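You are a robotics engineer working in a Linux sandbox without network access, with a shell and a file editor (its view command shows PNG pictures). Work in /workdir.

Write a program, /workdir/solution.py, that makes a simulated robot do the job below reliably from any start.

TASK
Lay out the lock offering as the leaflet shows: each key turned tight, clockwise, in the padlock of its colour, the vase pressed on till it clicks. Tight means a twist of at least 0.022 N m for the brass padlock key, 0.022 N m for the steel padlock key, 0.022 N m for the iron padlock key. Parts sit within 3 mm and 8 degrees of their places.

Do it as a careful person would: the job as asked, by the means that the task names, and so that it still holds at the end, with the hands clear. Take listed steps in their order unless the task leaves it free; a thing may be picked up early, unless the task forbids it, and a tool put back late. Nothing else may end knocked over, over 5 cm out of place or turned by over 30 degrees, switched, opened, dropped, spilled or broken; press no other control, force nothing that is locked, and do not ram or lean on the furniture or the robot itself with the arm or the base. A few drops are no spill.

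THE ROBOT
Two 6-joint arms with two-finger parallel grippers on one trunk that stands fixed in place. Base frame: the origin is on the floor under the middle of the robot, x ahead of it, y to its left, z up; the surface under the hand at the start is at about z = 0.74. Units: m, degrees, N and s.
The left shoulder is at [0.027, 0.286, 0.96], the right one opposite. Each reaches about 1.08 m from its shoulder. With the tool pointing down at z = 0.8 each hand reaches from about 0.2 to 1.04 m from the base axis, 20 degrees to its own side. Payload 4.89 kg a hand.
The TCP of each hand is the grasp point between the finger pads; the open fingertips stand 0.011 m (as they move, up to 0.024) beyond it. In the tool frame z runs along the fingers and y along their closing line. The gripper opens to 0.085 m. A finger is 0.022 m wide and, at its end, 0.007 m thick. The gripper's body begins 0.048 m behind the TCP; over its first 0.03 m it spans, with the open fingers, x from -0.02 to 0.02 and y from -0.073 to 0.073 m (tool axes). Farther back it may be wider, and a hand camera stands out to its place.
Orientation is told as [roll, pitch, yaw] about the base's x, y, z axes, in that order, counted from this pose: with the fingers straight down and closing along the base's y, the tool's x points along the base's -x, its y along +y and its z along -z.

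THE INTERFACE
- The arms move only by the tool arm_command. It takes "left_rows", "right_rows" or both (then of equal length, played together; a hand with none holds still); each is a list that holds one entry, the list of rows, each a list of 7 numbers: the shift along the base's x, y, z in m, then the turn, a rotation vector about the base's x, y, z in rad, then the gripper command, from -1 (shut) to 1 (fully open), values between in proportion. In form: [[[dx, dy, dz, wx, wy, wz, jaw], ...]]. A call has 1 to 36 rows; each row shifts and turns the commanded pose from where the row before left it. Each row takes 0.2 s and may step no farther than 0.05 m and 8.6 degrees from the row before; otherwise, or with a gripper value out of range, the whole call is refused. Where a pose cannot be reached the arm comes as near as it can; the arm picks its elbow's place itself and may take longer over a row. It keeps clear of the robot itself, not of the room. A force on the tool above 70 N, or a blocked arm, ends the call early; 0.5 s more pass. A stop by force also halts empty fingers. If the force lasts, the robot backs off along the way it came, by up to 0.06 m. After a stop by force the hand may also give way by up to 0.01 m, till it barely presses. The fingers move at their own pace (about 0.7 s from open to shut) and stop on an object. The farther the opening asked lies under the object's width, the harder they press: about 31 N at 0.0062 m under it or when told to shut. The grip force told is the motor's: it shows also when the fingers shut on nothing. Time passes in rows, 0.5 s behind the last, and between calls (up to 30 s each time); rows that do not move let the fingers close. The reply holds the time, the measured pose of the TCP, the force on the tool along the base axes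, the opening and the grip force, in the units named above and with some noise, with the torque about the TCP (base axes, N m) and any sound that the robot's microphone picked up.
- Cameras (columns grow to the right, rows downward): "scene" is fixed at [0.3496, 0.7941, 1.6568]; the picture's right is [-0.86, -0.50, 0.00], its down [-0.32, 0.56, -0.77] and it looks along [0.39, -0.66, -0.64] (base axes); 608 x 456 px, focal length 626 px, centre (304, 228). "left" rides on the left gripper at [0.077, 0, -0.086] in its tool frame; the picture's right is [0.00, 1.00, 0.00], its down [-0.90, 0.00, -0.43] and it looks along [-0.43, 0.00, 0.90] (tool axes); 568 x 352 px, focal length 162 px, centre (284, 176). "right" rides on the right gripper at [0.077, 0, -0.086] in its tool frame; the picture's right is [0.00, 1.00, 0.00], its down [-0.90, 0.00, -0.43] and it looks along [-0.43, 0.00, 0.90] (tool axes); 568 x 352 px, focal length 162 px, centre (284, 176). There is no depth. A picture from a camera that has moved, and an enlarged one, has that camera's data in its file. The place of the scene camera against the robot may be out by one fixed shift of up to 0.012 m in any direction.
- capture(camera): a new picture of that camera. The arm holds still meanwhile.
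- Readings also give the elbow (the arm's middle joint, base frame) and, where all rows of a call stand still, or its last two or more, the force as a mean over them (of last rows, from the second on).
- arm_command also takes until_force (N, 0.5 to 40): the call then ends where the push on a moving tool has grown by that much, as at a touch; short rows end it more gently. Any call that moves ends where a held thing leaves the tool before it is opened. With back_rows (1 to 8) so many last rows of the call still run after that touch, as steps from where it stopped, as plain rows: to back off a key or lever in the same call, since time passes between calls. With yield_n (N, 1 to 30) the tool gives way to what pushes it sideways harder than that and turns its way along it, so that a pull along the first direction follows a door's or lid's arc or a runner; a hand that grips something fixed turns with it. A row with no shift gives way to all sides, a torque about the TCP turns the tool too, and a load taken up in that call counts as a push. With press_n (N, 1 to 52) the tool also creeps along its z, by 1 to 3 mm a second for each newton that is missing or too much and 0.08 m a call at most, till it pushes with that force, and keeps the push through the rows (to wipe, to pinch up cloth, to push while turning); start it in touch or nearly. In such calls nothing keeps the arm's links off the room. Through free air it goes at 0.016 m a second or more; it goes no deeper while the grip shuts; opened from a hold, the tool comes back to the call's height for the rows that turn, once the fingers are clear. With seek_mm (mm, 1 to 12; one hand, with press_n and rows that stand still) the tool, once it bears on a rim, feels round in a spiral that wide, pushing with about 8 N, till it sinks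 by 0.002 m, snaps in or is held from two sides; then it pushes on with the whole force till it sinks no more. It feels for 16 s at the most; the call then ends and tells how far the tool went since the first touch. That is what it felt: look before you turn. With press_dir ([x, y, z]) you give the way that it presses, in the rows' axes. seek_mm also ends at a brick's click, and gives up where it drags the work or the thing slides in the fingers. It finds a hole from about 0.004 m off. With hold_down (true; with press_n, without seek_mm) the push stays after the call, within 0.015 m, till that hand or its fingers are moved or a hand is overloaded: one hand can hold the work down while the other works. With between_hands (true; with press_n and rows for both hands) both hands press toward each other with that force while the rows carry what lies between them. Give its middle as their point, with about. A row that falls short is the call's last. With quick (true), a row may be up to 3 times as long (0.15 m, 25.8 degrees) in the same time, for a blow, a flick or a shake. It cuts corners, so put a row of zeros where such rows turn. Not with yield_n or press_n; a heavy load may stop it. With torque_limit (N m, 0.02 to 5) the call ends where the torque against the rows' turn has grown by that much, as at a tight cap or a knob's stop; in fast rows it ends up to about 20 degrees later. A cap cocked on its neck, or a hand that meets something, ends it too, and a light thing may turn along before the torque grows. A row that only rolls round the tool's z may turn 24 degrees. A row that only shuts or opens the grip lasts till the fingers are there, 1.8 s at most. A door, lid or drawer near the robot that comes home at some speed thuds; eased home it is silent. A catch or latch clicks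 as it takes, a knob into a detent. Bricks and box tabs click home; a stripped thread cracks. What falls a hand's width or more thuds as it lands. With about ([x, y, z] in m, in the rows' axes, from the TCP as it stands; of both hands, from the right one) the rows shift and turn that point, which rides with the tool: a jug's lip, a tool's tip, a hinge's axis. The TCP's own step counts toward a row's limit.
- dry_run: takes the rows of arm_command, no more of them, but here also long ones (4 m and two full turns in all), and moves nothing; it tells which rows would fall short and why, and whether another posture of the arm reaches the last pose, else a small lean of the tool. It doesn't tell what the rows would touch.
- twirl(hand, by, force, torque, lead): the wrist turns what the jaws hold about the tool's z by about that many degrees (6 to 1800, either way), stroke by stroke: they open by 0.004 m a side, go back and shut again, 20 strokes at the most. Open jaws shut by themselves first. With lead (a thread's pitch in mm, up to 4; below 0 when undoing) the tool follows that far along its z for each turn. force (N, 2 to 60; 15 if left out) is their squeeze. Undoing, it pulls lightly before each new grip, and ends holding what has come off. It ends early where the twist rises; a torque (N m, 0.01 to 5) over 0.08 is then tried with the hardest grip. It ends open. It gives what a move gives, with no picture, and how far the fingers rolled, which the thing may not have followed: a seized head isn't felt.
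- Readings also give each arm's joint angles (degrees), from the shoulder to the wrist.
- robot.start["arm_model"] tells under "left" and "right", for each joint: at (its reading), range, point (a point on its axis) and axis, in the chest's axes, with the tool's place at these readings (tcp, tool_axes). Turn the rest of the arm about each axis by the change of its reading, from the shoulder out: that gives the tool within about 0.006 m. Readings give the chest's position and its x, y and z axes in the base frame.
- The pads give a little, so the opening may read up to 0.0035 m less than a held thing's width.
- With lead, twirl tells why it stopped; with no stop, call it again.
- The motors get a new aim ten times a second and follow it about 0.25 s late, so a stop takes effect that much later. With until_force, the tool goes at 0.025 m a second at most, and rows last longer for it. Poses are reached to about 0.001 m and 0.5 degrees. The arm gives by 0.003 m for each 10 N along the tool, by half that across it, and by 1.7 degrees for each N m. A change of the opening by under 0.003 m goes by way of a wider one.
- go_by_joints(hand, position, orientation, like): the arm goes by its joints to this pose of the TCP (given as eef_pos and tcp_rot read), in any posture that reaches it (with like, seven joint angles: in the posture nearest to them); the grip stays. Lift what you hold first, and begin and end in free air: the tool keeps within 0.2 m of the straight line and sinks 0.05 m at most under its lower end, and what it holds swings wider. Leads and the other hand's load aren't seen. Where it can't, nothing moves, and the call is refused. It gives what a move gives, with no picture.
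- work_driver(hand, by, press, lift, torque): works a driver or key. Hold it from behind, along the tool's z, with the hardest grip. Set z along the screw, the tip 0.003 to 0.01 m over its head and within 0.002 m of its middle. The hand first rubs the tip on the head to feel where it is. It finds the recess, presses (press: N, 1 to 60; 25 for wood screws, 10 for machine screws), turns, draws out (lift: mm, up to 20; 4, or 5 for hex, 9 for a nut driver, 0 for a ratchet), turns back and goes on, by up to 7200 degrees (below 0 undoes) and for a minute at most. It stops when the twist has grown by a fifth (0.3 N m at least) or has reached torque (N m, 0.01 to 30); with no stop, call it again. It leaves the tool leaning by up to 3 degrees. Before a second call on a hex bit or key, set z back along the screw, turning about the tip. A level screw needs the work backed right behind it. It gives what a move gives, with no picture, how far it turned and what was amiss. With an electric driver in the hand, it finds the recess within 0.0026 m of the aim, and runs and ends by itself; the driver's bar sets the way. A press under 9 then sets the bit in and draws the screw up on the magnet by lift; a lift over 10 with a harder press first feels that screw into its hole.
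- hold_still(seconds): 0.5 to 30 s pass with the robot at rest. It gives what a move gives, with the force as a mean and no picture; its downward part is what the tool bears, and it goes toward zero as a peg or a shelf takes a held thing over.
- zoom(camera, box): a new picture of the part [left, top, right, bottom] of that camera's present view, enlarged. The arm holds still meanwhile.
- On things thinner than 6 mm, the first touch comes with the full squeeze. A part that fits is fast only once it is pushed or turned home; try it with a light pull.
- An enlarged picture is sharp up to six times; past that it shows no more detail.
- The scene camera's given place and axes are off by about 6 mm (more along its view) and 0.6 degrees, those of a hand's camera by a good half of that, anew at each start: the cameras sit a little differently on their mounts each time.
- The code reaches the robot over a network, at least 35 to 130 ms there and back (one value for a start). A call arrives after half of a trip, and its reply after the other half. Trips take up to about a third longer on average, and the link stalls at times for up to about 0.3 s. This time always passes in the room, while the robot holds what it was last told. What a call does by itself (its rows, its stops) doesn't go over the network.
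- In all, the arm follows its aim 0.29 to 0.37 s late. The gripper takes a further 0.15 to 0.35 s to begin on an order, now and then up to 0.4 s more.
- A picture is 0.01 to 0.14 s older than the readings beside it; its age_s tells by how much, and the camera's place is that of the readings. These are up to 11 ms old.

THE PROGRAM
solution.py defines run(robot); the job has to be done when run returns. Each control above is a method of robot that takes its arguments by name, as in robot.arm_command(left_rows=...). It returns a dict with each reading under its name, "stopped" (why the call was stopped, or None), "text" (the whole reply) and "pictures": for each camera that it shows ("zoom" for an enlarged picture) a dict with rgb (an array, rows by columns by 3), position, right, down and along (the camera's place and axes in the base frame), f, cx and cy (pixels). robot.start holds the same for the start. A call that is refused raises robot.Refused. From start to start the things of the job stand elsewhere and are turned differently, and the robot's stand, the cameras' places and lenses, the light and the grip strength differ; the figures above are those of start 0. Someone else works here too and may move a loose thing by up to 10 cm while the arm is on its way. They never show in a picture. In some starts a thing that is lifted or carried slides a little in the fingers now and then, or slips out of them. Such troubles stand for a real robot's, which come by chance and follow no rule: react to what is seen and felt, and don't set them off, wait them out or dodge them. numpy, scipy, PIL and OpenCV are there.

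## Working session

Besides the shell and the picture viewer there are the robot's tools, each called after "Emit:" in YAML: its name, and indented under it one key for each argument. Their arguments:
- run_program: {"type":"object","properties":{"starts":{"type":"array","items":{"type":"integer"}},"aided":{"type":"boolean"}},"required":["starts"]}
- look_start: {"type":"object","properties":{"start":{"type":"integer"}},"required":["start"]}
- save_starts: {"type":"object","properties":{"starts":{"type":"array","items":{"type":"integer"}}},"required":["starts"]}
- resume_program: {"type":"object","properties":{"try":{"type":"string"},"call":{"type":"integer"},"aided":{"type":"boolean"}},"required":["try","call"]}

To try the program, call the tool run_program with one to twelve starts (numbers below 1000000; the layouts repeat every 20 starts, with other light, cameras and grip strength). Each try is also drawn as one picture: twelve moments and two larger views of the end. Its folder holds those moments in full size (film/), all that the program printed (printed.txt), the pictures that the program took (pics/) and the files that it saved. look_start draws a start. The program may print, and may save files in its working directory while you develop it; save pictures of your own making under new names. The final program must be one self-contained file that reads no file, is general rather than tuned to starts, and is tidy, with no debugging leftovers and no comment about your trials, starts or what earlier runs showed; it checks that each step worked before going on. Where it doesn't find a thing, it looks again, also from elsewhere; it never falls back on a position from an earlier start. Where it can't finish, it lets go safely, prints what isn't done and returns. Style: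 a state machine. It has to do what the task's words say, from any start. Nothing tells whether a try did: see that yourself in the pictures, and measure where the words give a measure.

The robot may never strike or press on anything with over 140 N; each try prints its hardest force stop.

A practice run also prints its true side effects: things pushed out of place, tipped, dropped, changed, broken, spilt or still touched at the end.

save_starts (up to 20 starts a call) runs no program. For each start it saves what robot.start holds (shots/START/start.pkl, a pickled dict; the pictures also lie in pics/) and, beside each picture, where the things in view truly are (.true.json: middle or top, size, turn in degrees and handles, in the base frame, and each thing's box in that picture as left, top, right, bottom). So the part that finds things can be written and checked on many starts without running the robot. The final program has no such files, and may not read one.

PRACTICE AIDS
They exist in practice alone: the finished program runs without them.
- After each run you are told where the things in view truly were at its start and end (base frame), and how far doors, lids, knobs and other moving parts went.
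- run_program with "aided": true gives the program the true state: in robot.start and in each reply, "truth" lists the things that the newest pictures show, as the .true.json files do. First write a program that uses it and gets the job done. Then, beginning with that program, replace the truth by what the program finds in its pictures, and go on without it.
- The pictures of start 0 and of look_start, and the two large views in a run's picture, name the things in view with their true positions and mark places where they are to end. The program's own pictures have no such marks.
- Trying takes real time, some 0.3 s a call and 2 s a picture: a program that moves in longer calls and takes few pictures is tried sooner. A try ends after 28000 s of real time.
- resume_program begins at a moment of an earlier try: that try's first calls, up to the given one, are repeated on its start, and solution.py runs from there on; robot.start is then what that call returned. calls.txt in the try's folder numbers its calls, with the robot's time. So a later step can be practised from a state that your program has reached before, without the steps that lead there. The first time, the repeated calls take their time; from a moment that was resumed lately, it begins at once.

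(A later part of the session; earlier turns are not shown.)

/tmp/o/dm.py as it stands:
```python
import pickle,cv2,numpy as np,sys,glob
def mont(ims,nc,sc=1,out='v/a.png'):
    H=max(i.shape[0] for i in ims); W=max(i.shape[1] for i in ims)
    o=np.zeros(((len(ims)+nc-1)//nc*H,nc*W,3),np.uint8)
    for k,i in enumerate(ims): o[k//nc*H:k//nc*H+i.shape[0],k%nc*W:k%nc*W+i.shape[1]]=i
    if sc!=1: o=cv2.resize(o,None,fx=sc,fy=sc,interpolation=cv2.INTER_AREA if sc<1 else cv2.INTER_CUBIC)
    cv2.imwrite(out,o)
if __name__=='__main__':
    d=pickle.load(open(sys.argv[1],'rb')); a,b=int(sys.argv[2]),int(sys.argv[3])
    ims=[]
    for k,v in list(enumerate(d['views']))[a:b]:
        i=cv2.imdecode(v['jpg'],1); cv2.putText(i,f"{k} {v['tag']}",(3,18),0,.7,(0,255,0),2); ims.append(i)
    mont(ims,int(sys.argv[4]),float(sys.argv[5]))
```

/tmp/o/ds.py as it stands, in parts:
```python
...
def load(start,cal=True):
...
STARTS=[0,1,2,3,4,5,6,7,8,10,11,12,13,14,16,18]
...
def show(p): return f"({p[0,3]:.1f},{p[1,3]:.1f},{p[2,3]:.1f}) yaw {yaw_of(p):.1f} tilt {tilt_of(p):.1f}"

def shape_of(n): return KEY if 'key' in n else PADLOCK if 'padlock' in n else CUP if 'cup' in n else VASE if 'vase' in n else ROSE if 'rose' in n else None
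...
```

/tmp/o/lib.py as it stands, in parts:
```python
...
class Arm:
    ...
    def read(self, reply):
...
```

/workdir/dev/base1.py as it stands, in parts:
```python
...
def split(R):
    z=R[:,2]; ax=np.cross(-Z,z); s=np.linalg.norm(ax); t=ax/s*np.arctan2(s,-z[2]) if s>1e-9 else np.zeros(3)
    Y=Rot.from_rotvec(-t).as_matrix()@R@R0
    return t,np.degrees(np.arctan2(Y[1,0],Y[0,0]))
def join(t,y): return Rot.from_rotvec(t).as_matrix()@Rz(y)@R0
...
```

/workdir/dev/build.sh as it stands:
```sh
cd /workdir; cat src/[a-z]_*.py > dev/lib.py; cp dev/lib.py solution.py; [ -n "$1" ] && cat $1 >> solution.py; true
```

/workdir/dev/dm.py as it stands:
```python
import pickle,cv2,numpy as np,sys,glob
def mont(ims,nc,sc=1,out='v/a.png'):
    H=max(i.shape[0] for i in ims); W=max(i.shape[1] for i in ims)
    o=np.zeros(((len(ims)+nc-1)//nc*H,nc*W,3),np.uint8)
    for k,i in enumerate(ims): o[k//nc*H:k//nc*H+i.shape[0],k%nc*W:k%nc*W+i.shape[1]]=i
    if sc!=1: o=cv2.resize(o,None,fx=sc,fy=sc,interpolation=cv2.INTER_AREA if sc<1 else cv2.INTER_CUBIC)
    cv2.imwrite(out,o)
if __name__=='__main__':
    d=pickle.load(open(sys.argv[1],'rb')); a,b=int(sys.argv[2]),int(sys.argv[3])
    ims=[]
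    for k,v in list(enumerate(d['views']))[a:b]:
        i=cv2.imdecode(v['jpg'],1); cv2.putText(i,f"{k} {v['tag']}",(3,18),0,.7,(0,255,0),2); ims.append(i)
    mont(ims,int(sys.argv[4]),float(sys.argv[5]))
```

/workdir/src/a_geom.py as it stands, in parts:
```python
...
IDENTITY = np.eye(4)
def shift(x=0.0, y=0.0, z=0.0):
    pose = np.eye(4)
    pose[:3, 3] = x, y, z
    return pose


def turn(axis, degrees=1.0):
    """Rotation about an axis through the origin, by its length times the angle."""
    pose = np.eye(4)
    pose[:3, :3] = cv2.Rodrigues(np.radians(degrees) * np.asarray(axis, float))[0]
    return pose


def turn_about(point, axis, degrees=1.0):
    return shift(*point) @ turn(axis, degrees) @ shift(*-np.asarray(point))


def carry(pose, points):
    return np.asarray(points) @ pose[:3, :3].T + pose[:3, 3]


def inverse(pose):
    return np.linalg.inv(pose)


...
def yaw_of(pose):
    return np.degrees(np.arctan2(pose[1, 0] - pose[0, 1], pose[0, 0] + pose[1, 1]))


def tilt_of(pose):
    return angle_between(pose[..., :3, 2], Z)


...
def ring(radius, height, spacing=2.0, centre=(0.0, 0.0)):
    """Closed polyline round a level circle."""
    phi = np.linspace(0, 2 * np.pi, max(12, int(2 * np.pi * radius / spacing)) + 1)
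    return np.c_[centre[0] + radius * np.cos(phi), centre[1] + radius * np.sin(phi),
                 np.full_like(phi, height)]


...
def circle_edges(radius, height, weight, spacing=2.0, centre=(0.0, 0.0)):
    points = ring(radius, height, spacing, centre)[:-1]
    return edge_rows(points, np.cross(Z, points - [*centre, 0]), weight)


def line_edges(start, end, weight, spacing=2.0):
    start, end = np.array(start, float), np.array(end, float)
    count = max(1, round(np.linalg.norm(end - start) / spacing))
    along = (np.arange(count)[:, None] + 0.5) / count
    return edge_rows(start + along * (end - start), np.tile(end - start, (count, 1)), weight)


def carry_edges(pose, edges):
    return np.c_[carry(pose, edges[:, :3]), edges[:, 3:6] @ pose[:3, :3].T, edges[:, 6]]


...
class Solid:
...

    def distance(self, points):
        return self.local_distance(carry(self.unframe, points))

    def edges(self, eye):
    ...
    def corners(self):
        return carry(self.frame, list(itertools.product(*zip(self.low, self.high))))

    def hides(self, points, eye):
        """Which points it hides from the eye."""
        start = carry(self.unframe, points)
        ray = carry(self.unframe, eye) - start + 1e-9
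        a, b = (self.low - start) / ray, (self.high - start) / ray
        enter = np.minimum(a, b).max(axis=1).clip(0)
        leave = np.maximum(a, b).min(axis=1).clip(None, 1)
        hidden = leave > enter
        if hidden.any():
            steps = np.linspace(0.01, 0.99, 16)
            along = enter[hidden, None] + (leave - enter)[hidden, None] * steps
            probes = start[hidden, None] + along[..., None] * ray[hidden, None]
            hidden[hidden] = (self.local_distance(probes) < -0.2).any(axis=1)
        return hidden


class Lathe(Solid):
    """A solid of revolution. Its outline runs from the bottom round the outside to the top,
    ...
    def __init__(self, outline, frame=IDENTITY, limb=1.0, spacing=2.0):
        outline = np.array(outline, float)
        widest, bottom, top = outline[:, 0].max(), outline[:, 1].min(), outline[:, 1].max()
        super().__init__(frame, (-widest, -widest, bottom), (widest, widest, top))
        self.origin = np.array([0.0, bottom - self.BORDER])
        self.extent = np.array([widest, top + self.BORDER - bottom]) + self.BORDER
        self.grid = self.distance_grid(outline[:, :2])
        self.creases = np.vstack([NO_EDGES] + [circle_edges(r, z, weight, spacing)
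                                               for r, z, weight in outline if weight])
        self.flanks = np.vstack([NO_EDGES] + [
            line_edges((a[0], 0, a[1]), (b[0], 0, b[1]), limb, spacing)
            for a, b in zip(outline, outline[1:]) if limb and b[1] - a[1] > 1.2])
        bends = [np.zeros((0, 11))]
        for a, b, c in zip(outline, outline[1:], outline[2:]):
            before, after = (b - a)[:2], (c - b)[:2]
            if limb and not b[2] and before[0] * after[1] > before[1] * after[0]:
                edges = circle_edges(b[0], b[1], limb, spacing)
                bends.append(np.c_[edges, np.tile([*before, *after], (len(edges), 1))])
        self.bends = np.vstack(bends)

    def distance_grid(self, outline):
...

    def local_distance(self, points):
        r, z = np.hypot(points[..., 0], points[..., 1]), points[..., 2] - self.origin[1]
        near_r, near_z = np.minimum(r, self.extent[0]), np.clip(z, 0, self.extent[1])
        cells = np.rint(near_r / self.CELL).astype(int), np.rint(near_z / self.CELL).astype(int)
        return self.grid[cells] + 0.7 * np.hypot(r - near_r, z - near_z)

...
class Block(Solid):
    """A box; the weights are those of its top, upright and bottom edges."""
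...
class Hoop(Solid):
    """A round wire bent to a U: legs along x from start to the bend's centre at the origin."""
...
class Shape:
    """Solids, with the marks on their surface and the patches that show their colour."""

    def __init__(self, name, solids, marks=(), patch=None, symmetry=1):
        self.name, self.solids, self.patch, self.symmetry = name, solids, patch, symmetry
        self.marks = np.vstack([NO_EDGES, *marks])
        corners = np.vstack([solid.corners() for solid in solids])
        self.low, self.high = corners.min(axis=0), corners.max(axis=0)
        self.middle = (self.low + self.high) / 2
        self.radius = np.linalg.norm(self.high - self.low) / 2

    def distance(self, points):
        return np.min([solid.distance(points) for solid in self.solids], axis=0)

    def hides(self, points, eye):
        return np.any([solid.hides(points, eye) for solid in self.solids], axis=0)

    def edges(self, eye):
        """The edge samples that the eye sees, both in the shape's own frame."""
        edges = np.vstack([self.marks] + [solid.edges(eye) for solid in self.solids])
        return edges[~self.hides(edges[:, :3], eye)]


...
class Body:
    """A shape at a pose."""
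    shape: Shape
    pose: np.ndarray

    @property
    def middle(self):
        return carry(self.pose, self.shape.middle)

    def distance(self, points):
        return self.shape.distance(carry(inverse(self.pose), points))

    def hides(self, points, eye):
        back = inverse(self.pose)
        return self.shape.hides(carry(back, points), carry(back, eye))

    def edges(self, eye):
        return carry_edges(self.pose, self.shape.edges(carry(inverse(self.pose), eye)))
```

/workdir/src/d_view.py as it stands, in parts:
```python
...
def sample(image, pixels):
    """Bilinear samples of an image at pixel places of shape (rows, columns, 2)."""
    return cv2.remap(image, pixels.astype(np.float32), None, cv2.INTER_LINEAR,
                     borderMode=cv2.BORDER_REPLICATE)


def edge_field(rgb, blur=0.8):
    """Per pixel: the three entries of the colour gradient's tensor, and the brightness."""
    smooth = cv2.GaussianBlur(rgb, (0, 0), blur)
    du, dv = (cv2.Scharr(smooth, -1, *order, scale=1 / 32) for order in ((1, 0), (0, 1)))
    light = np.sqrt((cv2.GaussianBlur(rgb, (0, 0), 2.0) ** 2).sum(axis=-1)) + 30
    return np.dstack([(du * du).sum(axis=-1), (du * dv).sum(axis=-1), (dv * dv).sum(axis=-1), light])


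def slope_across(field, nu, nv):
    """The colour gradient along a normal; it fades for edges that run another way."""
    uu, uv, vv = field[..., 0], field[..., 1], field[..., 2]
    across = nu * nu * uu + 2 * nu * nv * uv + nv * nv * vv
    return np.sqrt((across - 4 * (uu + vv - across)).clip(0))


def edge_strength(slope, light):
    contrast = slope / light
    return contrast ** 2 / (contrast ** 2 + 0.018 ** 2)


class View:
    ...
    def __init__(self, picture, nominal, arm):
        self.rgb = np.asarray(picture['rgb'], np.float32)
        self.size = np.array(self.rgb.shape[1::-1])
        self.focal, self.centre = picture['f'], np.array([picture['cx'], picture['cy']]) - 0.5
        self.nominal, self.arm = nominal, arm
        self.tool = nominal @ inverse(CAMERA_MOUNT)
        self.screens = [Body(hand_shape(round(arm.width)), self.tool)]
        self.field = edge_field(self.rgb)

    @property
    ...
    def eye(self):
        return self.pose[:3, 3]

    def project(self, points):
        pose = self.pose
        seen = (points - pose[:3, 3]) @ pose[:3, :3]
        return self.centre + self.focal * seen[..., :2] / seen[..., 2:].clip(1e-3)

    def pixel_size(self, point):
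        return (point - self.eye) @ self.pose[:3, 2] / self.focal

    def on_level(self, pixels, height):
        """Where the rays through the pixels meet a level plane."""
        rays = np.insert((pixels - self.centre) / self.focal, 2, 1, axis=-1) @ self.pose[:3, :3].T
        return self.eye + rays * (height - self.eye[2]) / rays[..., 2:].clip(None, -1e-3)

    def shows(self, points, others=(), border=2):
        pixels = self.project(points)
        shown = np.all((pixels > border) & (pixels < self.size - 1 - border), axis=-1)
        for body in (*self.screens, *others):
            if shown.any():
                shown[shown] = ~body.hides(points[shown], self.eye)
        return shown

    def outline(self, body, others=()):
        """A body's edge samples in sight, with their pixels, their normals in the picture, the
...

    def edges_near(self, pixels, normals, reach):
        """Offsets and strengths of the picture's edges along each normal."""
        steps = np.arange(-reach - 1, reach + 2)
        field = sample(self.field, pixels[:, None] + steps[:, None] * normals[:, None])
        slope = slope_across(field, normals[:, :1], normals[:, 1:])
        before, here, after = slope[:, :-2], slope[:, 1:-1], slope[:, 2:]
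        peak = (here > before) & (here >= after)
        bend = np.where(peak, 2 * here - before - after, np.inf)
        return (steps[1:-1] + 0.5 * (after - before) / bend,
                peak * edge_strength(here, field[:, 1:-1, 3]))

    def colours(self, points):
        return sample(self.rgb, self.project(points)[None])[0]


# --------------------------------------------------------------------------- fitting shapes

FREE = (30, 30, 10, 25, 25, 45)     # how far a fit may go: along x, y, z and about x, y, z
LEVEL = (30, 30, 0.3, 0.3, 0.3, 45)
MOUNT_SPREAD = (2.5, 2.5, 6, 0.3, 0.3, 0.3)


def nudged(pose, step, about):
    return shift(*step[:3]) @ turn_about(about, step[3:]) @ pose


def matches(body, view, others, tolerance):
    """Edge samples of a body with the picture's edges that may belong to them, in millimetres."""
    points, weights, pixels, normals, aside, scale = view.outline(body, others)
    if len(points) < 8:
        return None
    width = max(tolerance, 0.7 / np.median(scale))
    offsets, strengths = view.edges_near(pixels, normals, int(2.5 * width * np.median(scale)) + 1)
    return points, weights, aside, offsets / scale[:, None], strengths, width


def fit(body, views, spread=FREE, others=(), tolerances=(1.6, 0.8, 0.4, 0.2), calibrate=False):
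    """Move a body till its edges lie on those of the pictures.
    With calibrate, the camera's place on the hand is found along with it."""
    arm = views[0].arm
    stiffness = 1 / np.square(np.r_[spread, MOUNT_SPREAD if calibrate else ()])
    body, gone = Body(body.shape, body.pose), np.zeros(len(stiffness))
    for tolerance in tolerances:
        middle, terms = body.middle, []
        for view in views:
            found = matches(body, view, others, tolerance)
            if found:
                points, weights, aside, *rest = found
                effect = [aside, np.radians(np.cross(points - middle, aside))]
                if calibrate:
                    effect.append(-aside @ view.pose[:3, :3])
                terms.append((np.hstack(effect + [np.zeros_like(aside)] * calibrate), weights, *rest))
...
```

```bash
cd /workdir; cat > src/b_shapes.py <<'E'
# --------------------------------------------------------------------------- the things

TABLE_LEVEL = 740.0
BOARD_HALF, BOARD_HEIGHT = np.array([128.0, 268.0]), 9.0
DISH_FLOOR, DISH_FLOOR_RADIUS, DISH_RADIUS = 18.2, 85.5, 112.5
PADLOCK_HEIGHT, KEY_DEPTH, BOW_HEIGHT = 18.0, 12.3, 34.0
VASE_SEAT, ROSE_SEAT = 22.2, 18.7
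RACK_SLOTS = [shift(92, -195 + 45 * slot, BOARD_HEIGHT + 3) @ turn(Z, 90) for slot in (-1, 0, 1)]

METALS = ('brass', 'steel', 'iron')
FILLS = ('kumkum', 'turmeric', 'rice')
# The leaflet's plan of the dish: each seat's distance from the middle and its bearing.
SEATS = {'brass': (47, 0), 'steel': (47, 120), 'iron': (47, 240),
         'kumkum': (63, 60), 'turmeric': (63, 300), 'rice': (63, 180)}


def seat_frame(colour):
    distance, bearing = SEATS[colour]
    return turn(Z, bearing) @ shift(distance, 0, DISH_FLOOR)


def patch_of(radii, height, frame=IDENTITY):
    return carry(frame, np.vstack([ring(radius, height)[:-1] for radius in radii]))


def dish_shape():
    bowl = [(0, 0, 0), (70, 0, 0), (70, 14, 0), (88, 14, 0), (DISH_RADIUS, 38.5, 0),
            (DISH_RADIUS, 40, 0), (110.5, 41, 0), (108, 40, 0), (DISH_FLOOR_RADIUS, DISH_FLOOR, 0.5),
            (0, DISH_FLOOR, 0)]
    boss = [(0, 0, 0), (11.1, 0, 0), (11.1, 3.8, 1), (4, 3.8, 0), (4, 12, 0), (3, 13, 0), (0, 13, 0)]
    peg = [(0, 0, 0), (3.7, 0, 0), (3.7, 11.5, 0), (2.2, 13, 0), (0, 13, 0)]
    solids, marks = [Lathe(bowl, limb=0.5, spacing=5), Lathe(boss, shift(z=DISH_FLOOR))], []
    for colour in SEATS:
        frame = seat_frame(colour)
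        disc, inner, outer, top = (14.9, 21.6, 23.4, 4.8) if colour in METALS else (8.9, 14.5, 16.5, 5.8)
        solids.append(Lathe([(inner - 1, 0, 0), (outer, 0, 0), (outer, top, 0.4), (inner, top, 0.4),
                             (inner - 1, 0, 0)], frame, limb=0))
        marks.append(carry_edges(frame, circle_edges(disc, 0, 2.0)))
        if colour in METALS:
            solids.append(Lathe(peg, frame @ shift(26.5), limb=0.5))
    return Shape('dish', solids, marks)


def board_shape():
    felt = Block((*-BOARD_HALF, 0), (*BOARD_HALF, BOARD_HEIGHT), (1, 0, 0), spacing=8)
    rack = Block((78, -261, BOARD_HEIGHT), (106, -129, 25.3), (1, 0.5, 0.5), spacing=3)
    stand = Lathe([(0, 0, 0), (15, 0, 0.6), (15, 19.6, 1), (4, 19.6, 1), (3, 5, 0), (0, 5, 0)],
                  shift(-85, -232, BOARD_HEIGHT))
    return Shape('board', [felt, rack, stand])


def padlock_shapes():
    """The padlock, and its round body alone for finding it before its shackle's way is known."""
    top = PADLOCK_HEIGHT
    body = Lathe([(0, 0, 0), (18.7, 0, 0), (20, 1.3, 0), (20, top - 1.2, 1), (18.8, top, 0.4),
                  (0, top, 0)])
    shackle = Hoop(-13.0, 9.9, 2.8, shift(25.1, 0, 9.6), 0.8)
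    hole = circle_edges(4.2, top, 1.0, 1.2)
    marks = [hole[np.abs(hole[:, 1]) > 3]]
    for a, b in itertools.product((-1, 1), repeat=2):
        marks.append(line_edges((3.5 * a, 2.6 * b, top), (8.3 * a, 2.6 * b, top), 0.8, 1.2))
        marks.append(line_edges((8.6 * a, 0, top), (8.6 * a, 2.4 * b, top), 0.8, 1.2))
    patch = patch_of((11.5, 16), top)
    return (Shape('padlock', [body, shackle], marks, patch, rests=(0, 20)),
            Shape('padlock', [body], [hole], patch, symmetry=24, rests=(0, 20)))


def key_shape():
    face = shift(z=BOW_HEIGHT) @ turn(X, 90)
    bow = Lathe([(0, -1.9, 0), (12.25, -1.9, 1), (12.25, 1.9, 1), (0, 1.9, 0)], face)
    shaft = Lathe([(0, 0, 0), (1.8, 0, 0), (2.7, 1, 0), (2.7, 14.6, 0), (4, 15.3, 0), (4, 16.5, 0),
                   (2.7, 17.2, 0), (2.7, 23, 0), (0, 23, 0)], spacing=1.2)
    bit = Block((-7.2, -1, 1), (7.2, 1, 6), (0.6, 0.6, 0.6), spacing=1.2)
    marks = [carry_edges(face, circle_edges(3.55, side, 1.0, centre=(0, 5.5))) for side in (-1.9, 1.9)]
    rim = patch_of((12.3,), 0, face)
    patch = np.vstack([rim[rim[:, 2] > BOW_HEIGHT], patch_of((7,), 2, face), patch_of((7,), -2, face)])
    return Shape('key', [bow, shaft, bit], marks, patch, symmetry=2, rests=(90,))


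def rose_tints(rgb):
    """A picture in which only pink petals and a green stem stand out."""
    red, green, blue = np.moveaxis(cv2.GaussianBlur(rgb, (0, 0), 1.0), -1, 0)
    light = red + green + blue + 15
    pink = (np.minimum(red, blue) - green) / light - 0.05
    leafy = (green - np.maximum(red, blue)) / light - 0.03
    return np.dstack([np.clip(tint / 0.05 + 0.5, 0, 1) * 60 for tint in (pink, leafy, leafy)])


DISH, BOARD, KEY = dish_shape(), board_shape(), key_shape()
PADLOCK, PADLOCK_BODY = padlock_shapes()
CUP = Shape('cup', [Lathe([(0, 0, 0), (11.9, 0, 0), (13, 1.1, 0), (13, 19.5, 0), (15.05, 24, 1),
                           (13.5, 24, 1), (7.5, 26.2, 0), (0, 27, 0)])],
            patch=patch_of((3, 6.5, 10), 26.8), symmetry=24, rests=(0, 85))
VASE = Shape('vase', [Lathe([(0, 0, 0), (11, 0, 0.6), (11, 9.7, 1), (8, 12.6, 0.3), (10.1, 18, 0),
                             (10.8, 23, 0), (9.1, 29, 0), (7.1, 33.5, 0), (7.1, 37, 0), (9.55, 41, 1.5),
                             (5.7, 41, 1), (3.15, 38.3, 1), (3.15, 19, 0), (0, 19, 0)])],
             patch=patch_of((7.6,), 41), symmetry=24, rests=(0, 91))
ROSE = Shape('rose', [Lathe([(0, 0, 0), (1.5, 0, 0), (2.5, 1.2, 0), (2.5, 24, 0), (6, 29, 0), (0, 29, 0)],
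                            limb=2.0, spacing=1.2),
                      Lathe([(0, 28, 0), (6, 29, 0), (13, 33, 0), (17.6, 41, 0), (17.6, 44, 0),
                             (14, 49.5, 0), (7, 52.5, 0), (0, 53, 0)], limb=0.5)],
             symmetry=24, rests=(0, 65, 90, 135, 180), tints=rose_tints)
LEAFLET = Shape('leaflet', [Block((0, -210, 0), (3, 210, 308), (1, 1, 1), turn(Y, 31), spacing=8),
                            Block((5, -210, 0), (193, 210, 3)), Block((150, -210, 0), (193, 210, 240))])
WALL = Shape('wall', [Block((0, -2000, -500), (500, 2000, 2000))])


E
python - <<'E'
s=open('/workdir/src/a_geom.py').read()
s=s.replace('''    """Solids, with the marks on their surface and the patches that show their colour."""

    def __init__(self, name, solids, marks=(), patch=None, symmetry=1):
        self.name, self.solids, self.patch, self.symmetry = name, solids, patch, symmetry
''','''    """Solids with marks on their surface. The patch shows the shape's colour, it looks the same
    in symmetry turns about z, it may rest at the tilts in rests, and tints picks its colours out."""

    def __init__(self, name, solids, marks=(), patch=None, symmetry=1, rests=(0,), tints=None):
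        self.name, self.solids, self.patch = name, solids, patch
        self.symmetry, self.rests, self.tints = symmetry, rests, tints
''')
s=s.replace('''        self.radius = np.linalg.norm(self.high - self.low) / 2
''','''        self.skin = np.vstack([solid.skin() for solid in solids])
''')
s=s.replace('''    def hides(self, points, eye):
        """Which points it hides''','''    def skin(self):
        """Points whose hull is the solid's."""
        return self.corners()

    def hides(self, points, eye):
        """Which points it hides''')
s=s.replace('''        self.bends = np.vstack(bends)
''','''        self.bends, self.outline = np.vstack(bends), outline

    def skin(self):
        return carry(self.frame, np.vstack([ring(r, z, r / 3) for r, z, _ in self.outline if r]))
''')
s=s.replace('''    def local_distance(self, points):
        x, y, z = np.moveaxis''','''    def skin(self):
        return carry(self.frame, np.vstack([self.spine[::2, :3] + side * self.wire * axis
                                            for axis in (X, Y, Z) for side in (-1, 1)]))

    def local_distance(self, points):
        x, y, z = np.moveaxis''')
s=s.replace('''    def distance(self, points):
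        return self.shape.distance(carry(inverse(self.pose), points))
''','''    @property
    def skin(self):
        return carry(self.pose, self.shape.skin)

    def distance(self, points):
        return self.shape.distance(carry(inverse(self.pose), points))
''')
open('/workdir/src/a_geom.py','w').write(s)

s=open('/workdir/src/d_view.py').read()
s=s.replace('''        self.field = edge_field(self.rgb)
''','''        self.pictures, self.fields = {None: self.rgb}, {}

    def picture(self, tints=None):
        if tints not in self.pictures:
            self.pictures[tints] = tints(self.rgb)
        return self.pictures[tints]

    def field(self, tints=None):
        if tints not in self.fields:
            self.fields[tints] = edge_field(self.picture(tints))
        return self.fields[tints]
''')
s=s.replace("def edges_near(self, pixels, normals, reach):","def edges_near(self, pixels, normals, reach, tints):").replace("sample(self.field, pixels","sample(self.field(tints), pixels")
a=s.index("    def colours(self")
s=s[:a]+'''    def colours(self, points):
        return sample(self.rgb, self.project(points)[None])[0]

    def overhead(self, centre, reach, cell, tints=None):
        """The picture as it lies on the level plane through centre: x to the right, y downward."""
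        count = int(reach / cell)
        steps = np.arange(-count, count + 1) * cell
        points = centre + np.dstack([*np.meshgrid(steps, steps), np.zeros((len(steps),) * 2)])
        blur = max(0.3, 0.45 * cell / self.pixel_size(centre))
        return sample(cv2.GaussianBlur(self.picture(tints), (0, 0), blur), self.project(points)), points

    def cover(self, solids, grow):
        """Mask of the pixels that posed solids cover, grown by so many pixels."""
        mask = np.zeros(self.rgb.shape[:2], np.uint8)
        for pose, solid in solids:
            pixels = self.project(carry(pose, solid.skin())).clip(-2e4, 2e4)
            cv2.fillConvexPoly(mask, cv2.convexHull(np.rint(pixels).astype(np.int32)), 1)
        return cv2.dilate(mask, np.ones((3, 3), np.uint8), iterations=grow) > 0


# --------------------------------------------------------------------------- fitting shapes

FREE = (30, 30, 10, 25, 25, 45)     # how far a fit may go: along x, y, z and about x, y, z
LEVEL = (30, 30, 0.3, 0.3, 0.3, 45)
MOUNT_SPREAD = (2.5, 2.5, 6, 0.3, 0.3, 0.3)
COARSE, FINE = (2.5, 1.6, 1.0, 0.5, 0.3, 0.2), (1.2, 0.6, 0.3, 0.2)


def nudged(pose, step, about):
    return shift(*step[:3]) @ turn_about(about, step[3:]) @ pose


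def matches(body, view, others, tolerance):
    """Edge samples of a body with the picture's edges that may belong to them, in millimetres."""
    points, weights, pixels, normals, aside, scale = view.outline(body, others)
    if len(points) < 8:
        return None
    width = max(tolerance * (2.5 if body.shape.tints else 1), 0.7 / np.median(scale))
    offsets, strengths = view.edges_near(pixels, normals, int(2.5 * width * np.median(scale)) + 1,
                                         body.shape.tints)
    return points, weights, aside, offsets / scale[:, None], strengths, width


def effects(points, aside, about, axes):
    """How far small shifts and turns in the given axes move edge samples sideways."""
    return np.c_[aside @ axes, np.radians(np.cross(points - about, aside)) @ axes]


def fit(body, views, spread=FREE, others=(), tolerances=FINE, axes=np.eye(3), calibrate=False):
    """Move a body till its edges lie on those of the pictures.
    With calibrate, the camera's place on the hand is found along with it."""
    stiffness = 1 / np.square(np.r_[spread, MOUNT_SPREAD if calibrate else ()])
    body, gone = Body(body.shape, body.pose), np.zeros(len(stiffness))
    for tolerance in tolerances:
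        middle, terms = body.middle, []
        for view in views:
            match = matches(body, view, others, tolerance)
            if match:
                points, weights, aside, *edges = match
                effect = effects(points, aside, middle, axes)
                if calibrate:
                    effect = np.c_[effect, -effects(points, aside, view.eye, view.pose[:3, :3])]
                terms.append((effect, weights, *edges))
        step = np.zeros(len(stiffness))
        for _ in range(8):
            normal, pull = np.diag(stiffness), -stiffness * gone
            for effect, weights, offsets, strengths, width in terms:
                misses = (offsets - (effect @ step)[:, None]) / width
                belief = strengths * np.exp(-0.5 * misses ** 2)
                belief *= (weights / (belief.sum(axis=1) + 0.3) / (2 * width) ** 2)[:, None]
                normal += effect.T @ (effect * belief.sum(axis=1, keepdims=True))
                pull += effect.T @ (belief * offsets).sum(axis=1)
            step = np.linalg.solve(normal, pull)
        gone += step
        body.pose = nudged(body.pose, np.r_[axes @ step[:3], axes @ step[3:6]], middle)
        if calibrate:
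            arm = views[0].arm
            arm.mount_error = arm.mount_error @ nudged(IDENTITY, step[6:], np.zeros(3))
    return body


def support(body, views, others=(), tolerance=0.35):
    """The share of a body's edges in sight that the pictures bear out."""
    found = total = 0.0
    for view in views:
        match = matches(body, view, others, tolerance)
        if match:
            _, weights, _, offsets, strengths, width = match
            found += weights @ (strengths * np.exp(-0.5 * (offsets / width) ** 2)).max(axis=1)
            total += weights.sum()
    return found / max(total, 20.0)


def best_fit(bodies, views, spread=FREE, others=(), **options):
    """The best of the fits from several first guesses, and its support."""
    fits = [fit(body, views, spread, others, **options) for body in bodies]
    scores = [support(body, views, others) for body in fits]
    return fits[int(np.argmax(scores))], max(scores)


def scan(view, bodies, reach, cell):
    """Slide each body up to reach over its level; gives the bodies at their best places, best first."""
    ways = 12
    centre = np.mean([body.middle for body in bodies], axis=0)
    outlines = []
    for body in bodies:
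        edges = body.edges(view.eye)
        edges = edges[::len(edges) // 120 + 1]
        places, ahead = (view.on_level(view.project(edges[:, :3] + s * edges[:, 3:6]), centre[2])[:, :2]
                         for s in (0, 0.1))
        way = np.arctan2(*(ahead - places).T[::-1]) / np.pi + 0.5
        outlines.append((np.rint((places - centre[:2]) / cell).astype(int),
                         np.rint(way * ways).astype(int) % ways, edges[:, 6]))
    room, span = max(np.abs(cells).max() for cells, _, _ in outlines), int(reach / cell)
    picture, points = view.overhead(centre, (room + span + 0.5) * cell, cell, bodies[0].shape.tints)
    field = edge_field(picture, 0.6)
    pixels = view.project(points)
    inside = np.all((pixels > 1) & (pixels < view.size - 2), axis=-1)
    maps = np.array([cv2.dilate(inside * edge_strength(
        slope_across(field, np.cos(angle), np.sin(angle)), 1.5 * field[..., 3]), np.ones((3, 3)))
        for angle in np.arange(ways) * np.pi / ways], np.float32)
    windows = np.lib.stride_tricks.sliding_window_view(
        maps - 0.7 * maps.mean(axis=0), (2 * span + 1,) * 2, axis=(1, 2))
    found = []
    for body, (cells, way, weights) in zip(bodies, outlines):
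        scores = np.tensordot((weights / weights.sum()).astype(np.float32),
                              windows[way, room + cells[:, 1], room + cells[:, 0]], 1)
        scores = cv2.GaussianBlur(scores, (3, 3), 0)
        row, column = np.unravel_index(np.argmax(scores), scores.shape)
        moved = shift((column - span) * cell, (row - span) * cell) @ body.pose
        found.append((scores.max(), Body(body.shape, moved)))
    return [body for _, body in sorted(found, key=lambda entry: -entry[0])]


'''
open('/workdir/src/d_view.py','w').write(s)
E
cat > src/e_world.py <<'E'
# --------------------------------------------------------------------------- the scene

@dataclass(eq=False)
class Part(Body):
    """A loose part: the colours seen on it, the name they give it, and whether it is in place."""
    shades: list = field(default_factory=list)
    colour: str = ''
    placed: bool = False

    def note_colour(self, view, others=()):
        if self.shape.patch is not None:
            points = carry(self.pose, self.shape.patch)
            points = points[view.shows(points, [self, *others])]
            if len(points) >= 6:
                self.shades.append(np.median(view.colours(points), axis=0))


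class World:
    """What the robot knows of the table."""

    def __init__(self):
        self.table = TABLE_LEVEL
        self.board = self.dish = self.leaflet = None
        self.parts = []

    def bodies(self, *but):
        fixed = [body for body in (self.board, self.dish, self.leaflet) if body]
        return [body for body in fixed + self.parts if body not in but]

    def board_inset(self, point):
        """How far inside the board's edge a point lies."""
        return np.min(BOARD_HALF - np.abs(carry(inverse(self.board.pose), point)[..., :2]), axis=-1)

    def dish_distance(self, point):
        return np.linalg.norm((point - self.dish.pose[:3, 3])[..., :2], axis=-1)

    def ground(self, point):
        if self.dish_distance(point) < DISH_FLOOR_RADIUS + 10:
            return self.dish.pose[2, 3] + DISH_FLOOR
        return self.table + BOARD_HEIGHT * (self.board_inset(point) > 0)

    def on_table(self, point):
        return np.all(np.abs(carry(inverse(self.board.pose), point)[..., :2]) < (385, 590), axis=-1)


def blue_patch(view, level):
    """Points round the largest patch of blue felt in a view."""
    red, green, blue = np.moveaxis(cv2.GaussianBlur(view.rgb, (0, 0), 1.0), -1, 0)
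    mask = ((blue > 1.25 * red + 6) & (blue > 1.08 * green)).astype(np.uint8)
    outlines, _ = cv2.findContours(cv2.morphologyEx(mask, cv2.MORPH_OPEN, np.ones((3, 3))),
                                   cv2.RETR_EXTERNAL, cv2.CHAIN_APPROX_NONE)
    patches = [view.on_level(outline[:, 0], level)[:, :2].astype(np.float32) for outline in outlines]
    patches = [patch for patch in patches if np.ptp(patch, axis=0).max() < 700 and patch[:, 0].min() > 250]
    return max(patches, key=cv2.contourArea, default=np.zeros((0, 2), np.float32))


def find_board(views, table):
    points = np.vstack([blue_patch(view, table + BOARD_HEIGHT) for view in views])
    if len(points) < 50:
        return None
    middle, sides, angle = cv2.minAreaRect(points)
    angle += 90 * (sides[0] > sides[1])
    guesses = [Body(BOARD, shift(*middle, table) @ turn(Z, angle + flip)) for flip in (0, 180)]
    board, score = best_fit(guesses, views, LEVEL, tolerances=(10, 6, 3, 2, 1))
    return board if score > 0.33 else None


def find_leaflet(views, board):
    """The place where paper lies within the leaflet's lower edges and the table beyond them."""
    across, up = np.linspace(-195, 195, 9), np.linspace(10, 70, 3)
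    sheet = LEAFLET.solids[0].frame
    inner = carry(sheet, [(0, y, 7) for y in across] + [(0, s * 202, z) for s in (-1, 1) for z in up])
    outer = np.array([(-9, y, 0) for y in across] + [(0, s * 222, 0) for s in (-1, 1) for _ in up], float)
    poses = np.array([shift(x, y) @ board.pose @ turn(Z, angle - 180 * round(yaw_of(board.pose) / 180))
                      for x in range(100, 300, 7) for y in range(-200, 201, 10)
                      for angle in range(-9, 10, 3)])
    scores = np.zeros(len(poses))
    for view in views:
        paper = (view.rgb.min(axis=-1) / (view.rgb.max(axis=-1) + 15)).astype(np.float32)
        paper[view.cover([(view.tool, solid) for solid in view.screens[0].shape.solids], 2)] = np.nan
        paper[[0, -1]], paper[:, [0, -1]] = np.nan, np.nan
        a, b = (sample(paper, view.project(np.einsum('nij,mj->nmi', poses[:, :3, :3], points)
                                           + poses[:, None, :3, 3])) for points in (inner, outer))
        scores += np.nansum(a - b, axis=1)
    return fit(Body(LEAFLET, poses[np.argmax(scores)]), views, LEVEL, tolerances=(6, 3, 2))


def dish_turn(dish, view, others=()):
    """Of the dish's three like turns, the one in which its discs have their colours."""
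    def agreement(pose):
        points = np.array([(pose @ seat_frame(colour))[:3, 3] for colour in SEATS])
        shown = view.shows(points, others)
        return -sum(colour_cost(colour, shade)
                    for colour, shade, seen in zip(SEATS, view.colours(points), shown) if seen)
    return Body(DISH, max((dish.pose @ turn(Z, third) for third in (0, 120, 240)), key=agreement))


def find_dish(view, near, reach):
    rough = scan(view, [Body(DISH, shift(*near) @ turn(Z, angle)) for angle in range(0, 120, 15)],
                 reach, 3.0)[0]
    rough = scan(view, [Body(DISH, rough.pose @ turn(Z, angle)) for angle in range(0, 120, 4)], 15, 1.5)
    dish, score = best_fit(rough[:3], [view], (30, 30, 5, 0.1, 0.1, 30), tolerances=COARSE)
    return dish_turn(dish, view), score


def colour_cost(colour, shade):
    """How badly a seen colour goes with a name."""
    red, green, blue = np.asarray(shade, float) + 4
    if colour in FILLS:
        return abs(green / red - {'kumkum': 0.27, 'turmeric': 0.55, 'rice': 0.80}[colour]) / 0.14
    yellow = (green - blue) / (green + blue)
    if colour == 'brass':
        return max(0.0, 0.42 - yellow) / 0.12
    light = np.log(green / 100)
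    return max(0.0, yellow - 0.12) / 0.12 + max(0.0, 0.4 + (light if colour == 'iron' else -light)) / 0.3


@lru_cache(maxsize=None)
def resting_turns(shape):
    """The ways a shape may rest on a level, with its middle over the origin."""
    poses = []
    for tilt in shape.rests:
        count = 1 if tilt % 180 == 0 else 8 if tilt < 30 else 24
        for heading in np.arange(count) * 360 / count:
            pose = turn(Z, heading) @ turn(X, tilt)
            poses.append(shift(*-carry(pose, shape.middle)[:2], -carry(pose, shape.skin)[:, 2].min()) @ pose)
    return poses


def grounded(world, body, view):
    """The body slid along its line of sight till it rests on what is under it."""
    sight = body.middle - view.eye
    for _ in range(2):
        drop = world.ground(body.middle) - body.skin[:, 2].min()
        if body.shape.name == 'padlock' and tilt_of(body.pose) > 8:
            drop = world.table - body.skin[:, 2].min() if abs(world.board_inset(body.middle)) < 45 else drop
        body = Body(body.shape, shift(*sight * drop / sight[2]) @ body.pose)
    return body


def with_shackle(body, views, others):
    """The whole padlock, from the place of its round body."""
    guesses = [Body(PADLOCK, body.pose @ turn(Z, angle)) for angle in range(0, 360, 8)]
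    guesses.sort(key=lambda guess: -support(guess, views[-1:], others, 0.8))
    return guesses[:2]


def recognise(world, view, point, shapes, reach=22, but=()):
    """The part among the shapes that best explains the view near a point, and its support."""
    others = [body for body in world.bodies(*but) if body.shape is not LEAFLET]
    cell = max(0.8, view.pixel_size(point))
    best, best_score = None, 0.0
    for shape in shapes:
        shape = PADLOCK_BODY if shape is PADLOCK else shape
        place = shift(*point[:2], world.ground(point))
        guesses = [Body(shape, place @ pose) for pose in resting_turns(shape)]
        upright = [guess for guess in guesses if tilt_of(guess.pose) < 1]
        tipped = [guess for guess in guesses if guess not in upright]
        for group, count in ((upright, 1), (tipped, 3)):
            found = [grounded(world, body, view) for body in (scan(view, group, reach, cell) if group else [])[:count]]
            if not found:
                continue
            spread = (10, 10, 2, 1, 1, 20) if group is upright else (10, 10, 2, 10, 10, 20)
            body, score = best_fit(found, [view], spread, others, tolerances=(1.5, 0.8, 0.4))
            if shape is PADLOCK_BODY and score > 0.3:
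                body, score = best_fit(with_shackle(body, [view], others), [view], spread, others)
            score *= plausibility(body, view, others)
            if score > best_score:
                best, best_score = body, score
    return best, best_score


def plausibility(body, view, others):
    return 1.0 if body.shape is not PADLOCK_BODY else 0.0


def spots(world, view, threshold=0.016):
    """Points on the table where the view shows round edges that no known thing explains."""
    known = [(body.pose, solid) for body in [*view.screens, *world.bodies()] for solid in body.shape.solids
             if solid is not BOARD.solids[0]]
    centre = view.on_level(view.centre, world.table)
    size = view.pixel_size(view.on_level(view.size / 2, world.table))
    hidden = view.cover(known, int(3 / size) + 2)
    field = view.field()
    tensor = field[..., :3] / field[..., 3:] ** 2
    energy = tensor[..., :1] + tensor[..., 2:]
    tensor = tensor / (energy + (0.03 * np.sqrt(size)) ** 2) * ~hidden[..., None]
    uu, uv, vv = np.moveaxis(cv2.GaussianBlur(tensor, (0, 0), 9 / size), -1, 0)
    roundness = (uu + vv) / 2 - np.hypot((uu - vv) / 2, uv)
    window = np.ones((2 * int(12 / size) + 1,) * 2)
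    rows, columns = np.nonzero((roundness >= cv2.dilate(roundness, window)) & (roundness > threshold))
    order = np.argsort(-roundness[rows, columns])
    points = view.on_level(np.c_[columns, rows][order], world.table + 20)
    return [(point, r) for point, r in zip(points, roundness[rows, columns][order]) if world.on_table(point)]


E
sh dev/build.sh; cat >> dev/ds.py <<'E'
def mkworld(V,T,D=None):
    w=World(); wide=[v for v in V if v.tag=='wide']; w.board=find_board(wide[:2],740)
    w.leaflet=find_leaflet(wide,w.board); w.dish=D['right'] if D else None
    w.parts=[Part(KEY,w.board.pose@p) for p in RACK_SLOTS]
    return w
E
cat > dev/t1.py <<'E'
from ds import *
import time
for s in STARTS:
    V,T,arms,D=load(s,False); t0=time.time()
    w=mkworld(V,T); wide=[v for v in V if v.tag=='wide']; t1=time.time()
    o=f"{s} board {show(w.board.pose)[:-9]} {support(w.board,wide[:2]):.2f} leaf {show(inverse(w.board.pose)@w.leaflet.pose)[:-9]} {support(w.leaflet,wide):.2f} dish {T['copper lock dish']['centre'][:2]}"
    for v in (V[0],V[2],V[5],V[9]):
        d,sc=find_dish(v,w.board.pose[:3,3]+[20,-30,9],130); o+=f' | {d.pose[0,3]:.0f},{d.pose[1,3]:.0f} {yaw_of(d.pose):.0f} {sc:.2f}'
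    print(o,f'{t1-t0:.1f} {time.time()-t1:.1f}')
E
python dev/t1.py
```

```text
0 board (832.7,-30.0,740.3) yaw 0.4 0.52 leaf (184.4,19.4,-1.3) yaw -0.2 0.68 dish [0.835, -0.035] | 837,-34 -0 0.47 | 837,-34 -0 0.60 | 830,-30 1 0.46 | 829,-30 0 0.61 0.6 1.8
1 board (683.0,-33.3,740.0) yaw 0.1 0.54 leaf (162.6,58.2,-0.8) yaw 0.2 0.59 dish [0.711, -0.014] | 710,-13 -180 0.62 | 710,-12 -180 0.71 | 707,-12 -180 0.49 | 707,-12 -179 0.59 0.6 1.9
2 board (638.5,27.8,739.4) yaw -1.1 0.55 leaf (170.3,-47.2,0.7) yaw -0.7 0.71 dish [0.64, 0.026] | 644,25 -1 0.54 | 644,25 -1 0.63 | 639,28 -2 0.53 | 639,28 -1 0.66 0.6 1.9
3 board (686.4,118.0,740.3) yaw 0.3 0.49 leaf (178.7,13.2,-0.2) yaw -1.4 0.58 dish [0.685, 0.115] | 689,118 0 0.54 | 689,117 0 0.59 | 683,117 0 0.48 | 683,117 -0 0.54 0.6 1.9
4 board (798.0,68.0,740.1) yaw -0.3 0.58 leaf (156.9,-12.3,0.1) yaw 0.3 0.59 dish [0.8, 0.069] | 799,69 -0 0.58 | 798,70 -0 0.66 | 797,66 -1 0.50 | 798,68 -1 0.60 0.5 1.9
5 board (737.3,-79.8,739.9) yaw 0.3 0.47 leaf (156.9,-4.0,0.0) yaw 1.2 0.60 dish [0.74, -0.078] | 737,-76 -0 0.44 | 736,-75 0 0.55 | 739,-80 1 0.48 | 739,-80 0 0.60 0.6 1.8
6 board (834.0,-34.6,740.0) yaw -0.3 0.55 leaf (172.5,-3.2,-0.3) yaw -0.5 0.66 dish [0.835, -0.035] | 833,-34 -0 0.59 | 833,-34 -0 0.69 | 837,-36 -0 0.54 | 838,-35 -0 0.57 0.6 1.8
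7 board (778.2,127.6,740.1) yaw -1.9 0.52 leaf (175.2,-22.3,-0.3) yaw 6.1 0.60 dish [0.78, 0.126] | 781,129 -2 0.47 | 782,127 -2 0.51 | 775,125 -2 0.50 | 776,127 -2 0.55 0.6 1.7
8 board (782.2,14.4,739.9) yaw 0.2 0.58 leaf (168.3,36.7,0.3) yaw 0.7 0.75 dish [0.785, 0.015] | 782,14 0 0.54 | 783,14 0 0.64 | 783,15 0 0.55 | 783,15 0 0.64 0.6 1.7
10 board (683.4,68.0,740.0) yaw 0.2 0.52 leaf (163.7,34.9,1.0) yaw 1.8 0.58 dish [0.685, 0.065] | 685,64 0 0.56 | 685,64 0 0.66 | 686,69 0 0.52 | 687,70 0 0.54 0.6 1.8
11 board (697.8,118.3,740.1) yaw -0.2 0.51 leaf (170.3,-17.4,-0.1) yaw -1.9 0.59 dish [0.691, 0.118] | 696,120 0 0.47 | 696,119 0 0.53 | 695,119 0 0.45 | 696,119 -0 0.58 0.6 1.9
12 board (684.9,62.7,740.1) yaw -0.4 0.54 leaf (155.0,75.6,0.1) yaw 0.5 0.58 dish [0.685, 0.065] | 684,61 -0 0.58 | 685,61 0 0.65 | 684,64 0 0.50 | 686,65 -0 0.57 0.6 2.0
13 board (836.6,64.8,739.7) yaw 0.2 0.47 leaf (152.7,21.1,0.2) yaw -0.0 0.62 dish [0.835, 0.065] | 832,64 -1 0.59 | 833,63 -1 0.66 | 839,65 0 0.56 | 839,65 -0 0.65 0.5 1.9
14 board (735.8,64.0,740.7) yaw -0.2 0.59 leaf (176.5,-16.0,-0.9) yaw 1.5 0.59 dish [0.735, 0.065] | 735,62 0 0.59 | 735,63 0 0.69 | 734,65 -0 0.55 | 735,65 -0 0.64 0.6 2.0
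16 board (683.5,-36.6,740.4) yaw -0.1 0.51 leaf (160.2,43.8,0.8) yaw 1.0 0.59 dish [0.685, -0.035] | 683,-38 -0 0.59 | 683,-38 -0 0.67 | 685,-35 0 0.54 | 686,-34 0 0.65 0.6 1.8
18 board (687.9,67.1,740.4) yaw -0.4 0.56 leaf (158.6,12.0,0.2) yaw 3.4 0.45 dish [0.685, 0.065] | 686,63 -0 0.57 | 686,64 0 0.64 | 686,70 0 0.52 | 686,70 0 0.64 0.6 2.1
```

```bash
cd /workdir
cat > dev/t2.py <<'E'
from ds import *
for s in STARTS:
    V,T,arms,D=load(s); w=mkworld(V,T,D); wide=[v for v in V if v.tag=='wide']
    if s==4: T['pink rose']['centre']=[.672,-.117,.775]
    things={n:1e3*np.array(t['centre']) for n,t in T.items() if shape_of(n) not in (None,KEY)}; best={n:[] for n in things}; false=[]
    for v in wide:
        for p,r in spots(w,v,.01):
            d={n:np.linalg.norm((v.on_level(v.project(c),760)-p)[:2]) for n,c in things.items()}; n=min(d,key=d.get)
            if d[n]<30: best[n].append((r,d[n]))
            else: false.append(r)
    print(s,' '.join(f"{n.split()[0][:2]+n.split()[-1][:2]}:{max(b)[0]:.2f}/{max(b)[1]:.0f}" if b else n+' MISSED' for n,b in best.items()),'| false',len(false),np.round(sorted(false)[::-1][:12:2],2))
E
python dev/t2.py
```

```text
0 brpa:0.43/19 stpa:0.41/18 irpa:0.40/18 kucu:0.36/6 tucu:0.29/6 ricu:0.30/10 piro:0.39/24 brva:0.40/3 | false 731 [0.35 0.33 0.28 0.27 0.23 0.23]
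1 brpa:0.42/18 stpa:0.38/15 irpa:0.37/22 kucu:0.36/8 tucu:0.34/20 ricu:0.31/5 piro:0.30/3 brva:0.41/7 | false 661 [0.32 0.29 0.27 0.23 0.21 0.18]
2 brpa:0.43/17 stpa:0.38/17 irpa:0.38/25 kucu:0.36/8 tucu:0.28/10 ricu:0.30/6 piro:0.36/6 brva:0.34/9 | false 711 [0.34 0.29 0.27 0.27 0.24 0.19]
3 brpa:0.37/23 stpa:0.36/30 irpa:0.39/16 kucu:0.32/7 tucu:0.32/11 ricu:0.28/8 piro:0.32/12 brva:0.37/20 | false 705 [0.33 0.32 0.31 0.28 0.28 0.22]
4 brpa:0.42/20 stpa:0.39/12 irpa:0.35/21 kucu:0.35/7 tucu:0.35/13 ricu:0.30/22 piro:0.37/3 brva:0.37/22 | false 751 [0.32 0.28 0.26 0.26 0.26 0.25]
5 brpa:0.37/18 stpa:0.36/19 irpa:0.39/19 kucu:0.31/9 tucu:0.31/7 ricu:0.32/11 piro:0.37/7 brva:0.36/2 | false 649 [0.29 0.26 0.25 0.24 0.21 0.19]
6 brpa:0.40/15 stpa:0.40/18 irpa:0.39/21 kucu:0.37/20 tucu:0.34/20 ricu:0.31/13 piro:0.35/18 brva:0.35/3 | false 805 [0.36 0.3  0.3  0.26 0.24 0.22]
7 brpa:0.42/19 stpa:0.35/20 irpa:0.41/19 kucu:0.28/10 tucu:0.33/5 ricu:0.28/5 piro:0.36/22 brva:0.38/22 | false 726 [0.39 0.29 0.26 0.25 0.24 0.23]
8 brpa:0.39/14 stpa:0.41/16 irpa:0.33/23 kucu:0.36/9 tucu:0.29/11 ricu:0.29/15 piro:0.35/5 brva:0.38/22 | false 757 [0.32 0.3  0.27 0.26 0.26 0.23]
10 brpa:0.34/29 stpa:0.39/16 irpa:0.37/12 kucu:0.30/11 tucu:0.38/12 ricu:0.30/11 piro:0.36/10 brva:0.35/8 | false 696 [0.37 0.3  0.29 0.27 0.24 0.18]
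11 brpa:0.40/13 stpa:0.40/13 irpa:0.36/21 kucu:0.28/9 tucu:0.30/8 ricu:0.33/12 piro:0.35/3 brva:0.40/7 | false 711 [0.36 0.29 0.27 0.25 0.24 0.22]
12 brpa:0.40/16 stpa:0.37/17 irpa:0.41/18 kucu:0.37/10 tucu:0.33/7 ricu:0.31/12 piro:0.34/10 brva:0.37/6 | false 694 [0.31 0.29 0.25 0.23 0.19 0.15]
13 brpa:0.39/13 stpa:0.34/13 irpa:0.34/25 kucu:0.33/11 tucu:0.35/15 ricu:0.31/28 piro:0.38/11 brva:0.34/11 | false 830 [0.31 0.27 0.26 0.25 0.24 0.22]
14 brpa:0.39/13 stpa:0.37/15 irpa:0.39/21 kucu:0.32/8 tucu:0.29/14 ricu:0.29/13 piro:0.35/10 brva:0.37/24 | false 734 [0.27 0.26 0.24 0.23 0.21 0.17]
16 brpa:0.43/16 stpa:0.37/15 irpa:0.41/18 kucu:0.29/17 tucu:0.30/17 ricu:0.33/11 piro:0.33/22 brva:0.36/7 | false 675 [0.32 0.28 0.27 0.26 0.21 0.2 ]
18 brpa:0.41/24 stpa:0.39/18 irpa:0.39/21 kucu:0.32/17 tucu:0.37/17 ricu:0.38/7 piro:0.34/14 brva:0.32/10 | false 734 [0.27 0.26 0.22 0.21 0.2  0.19]
```

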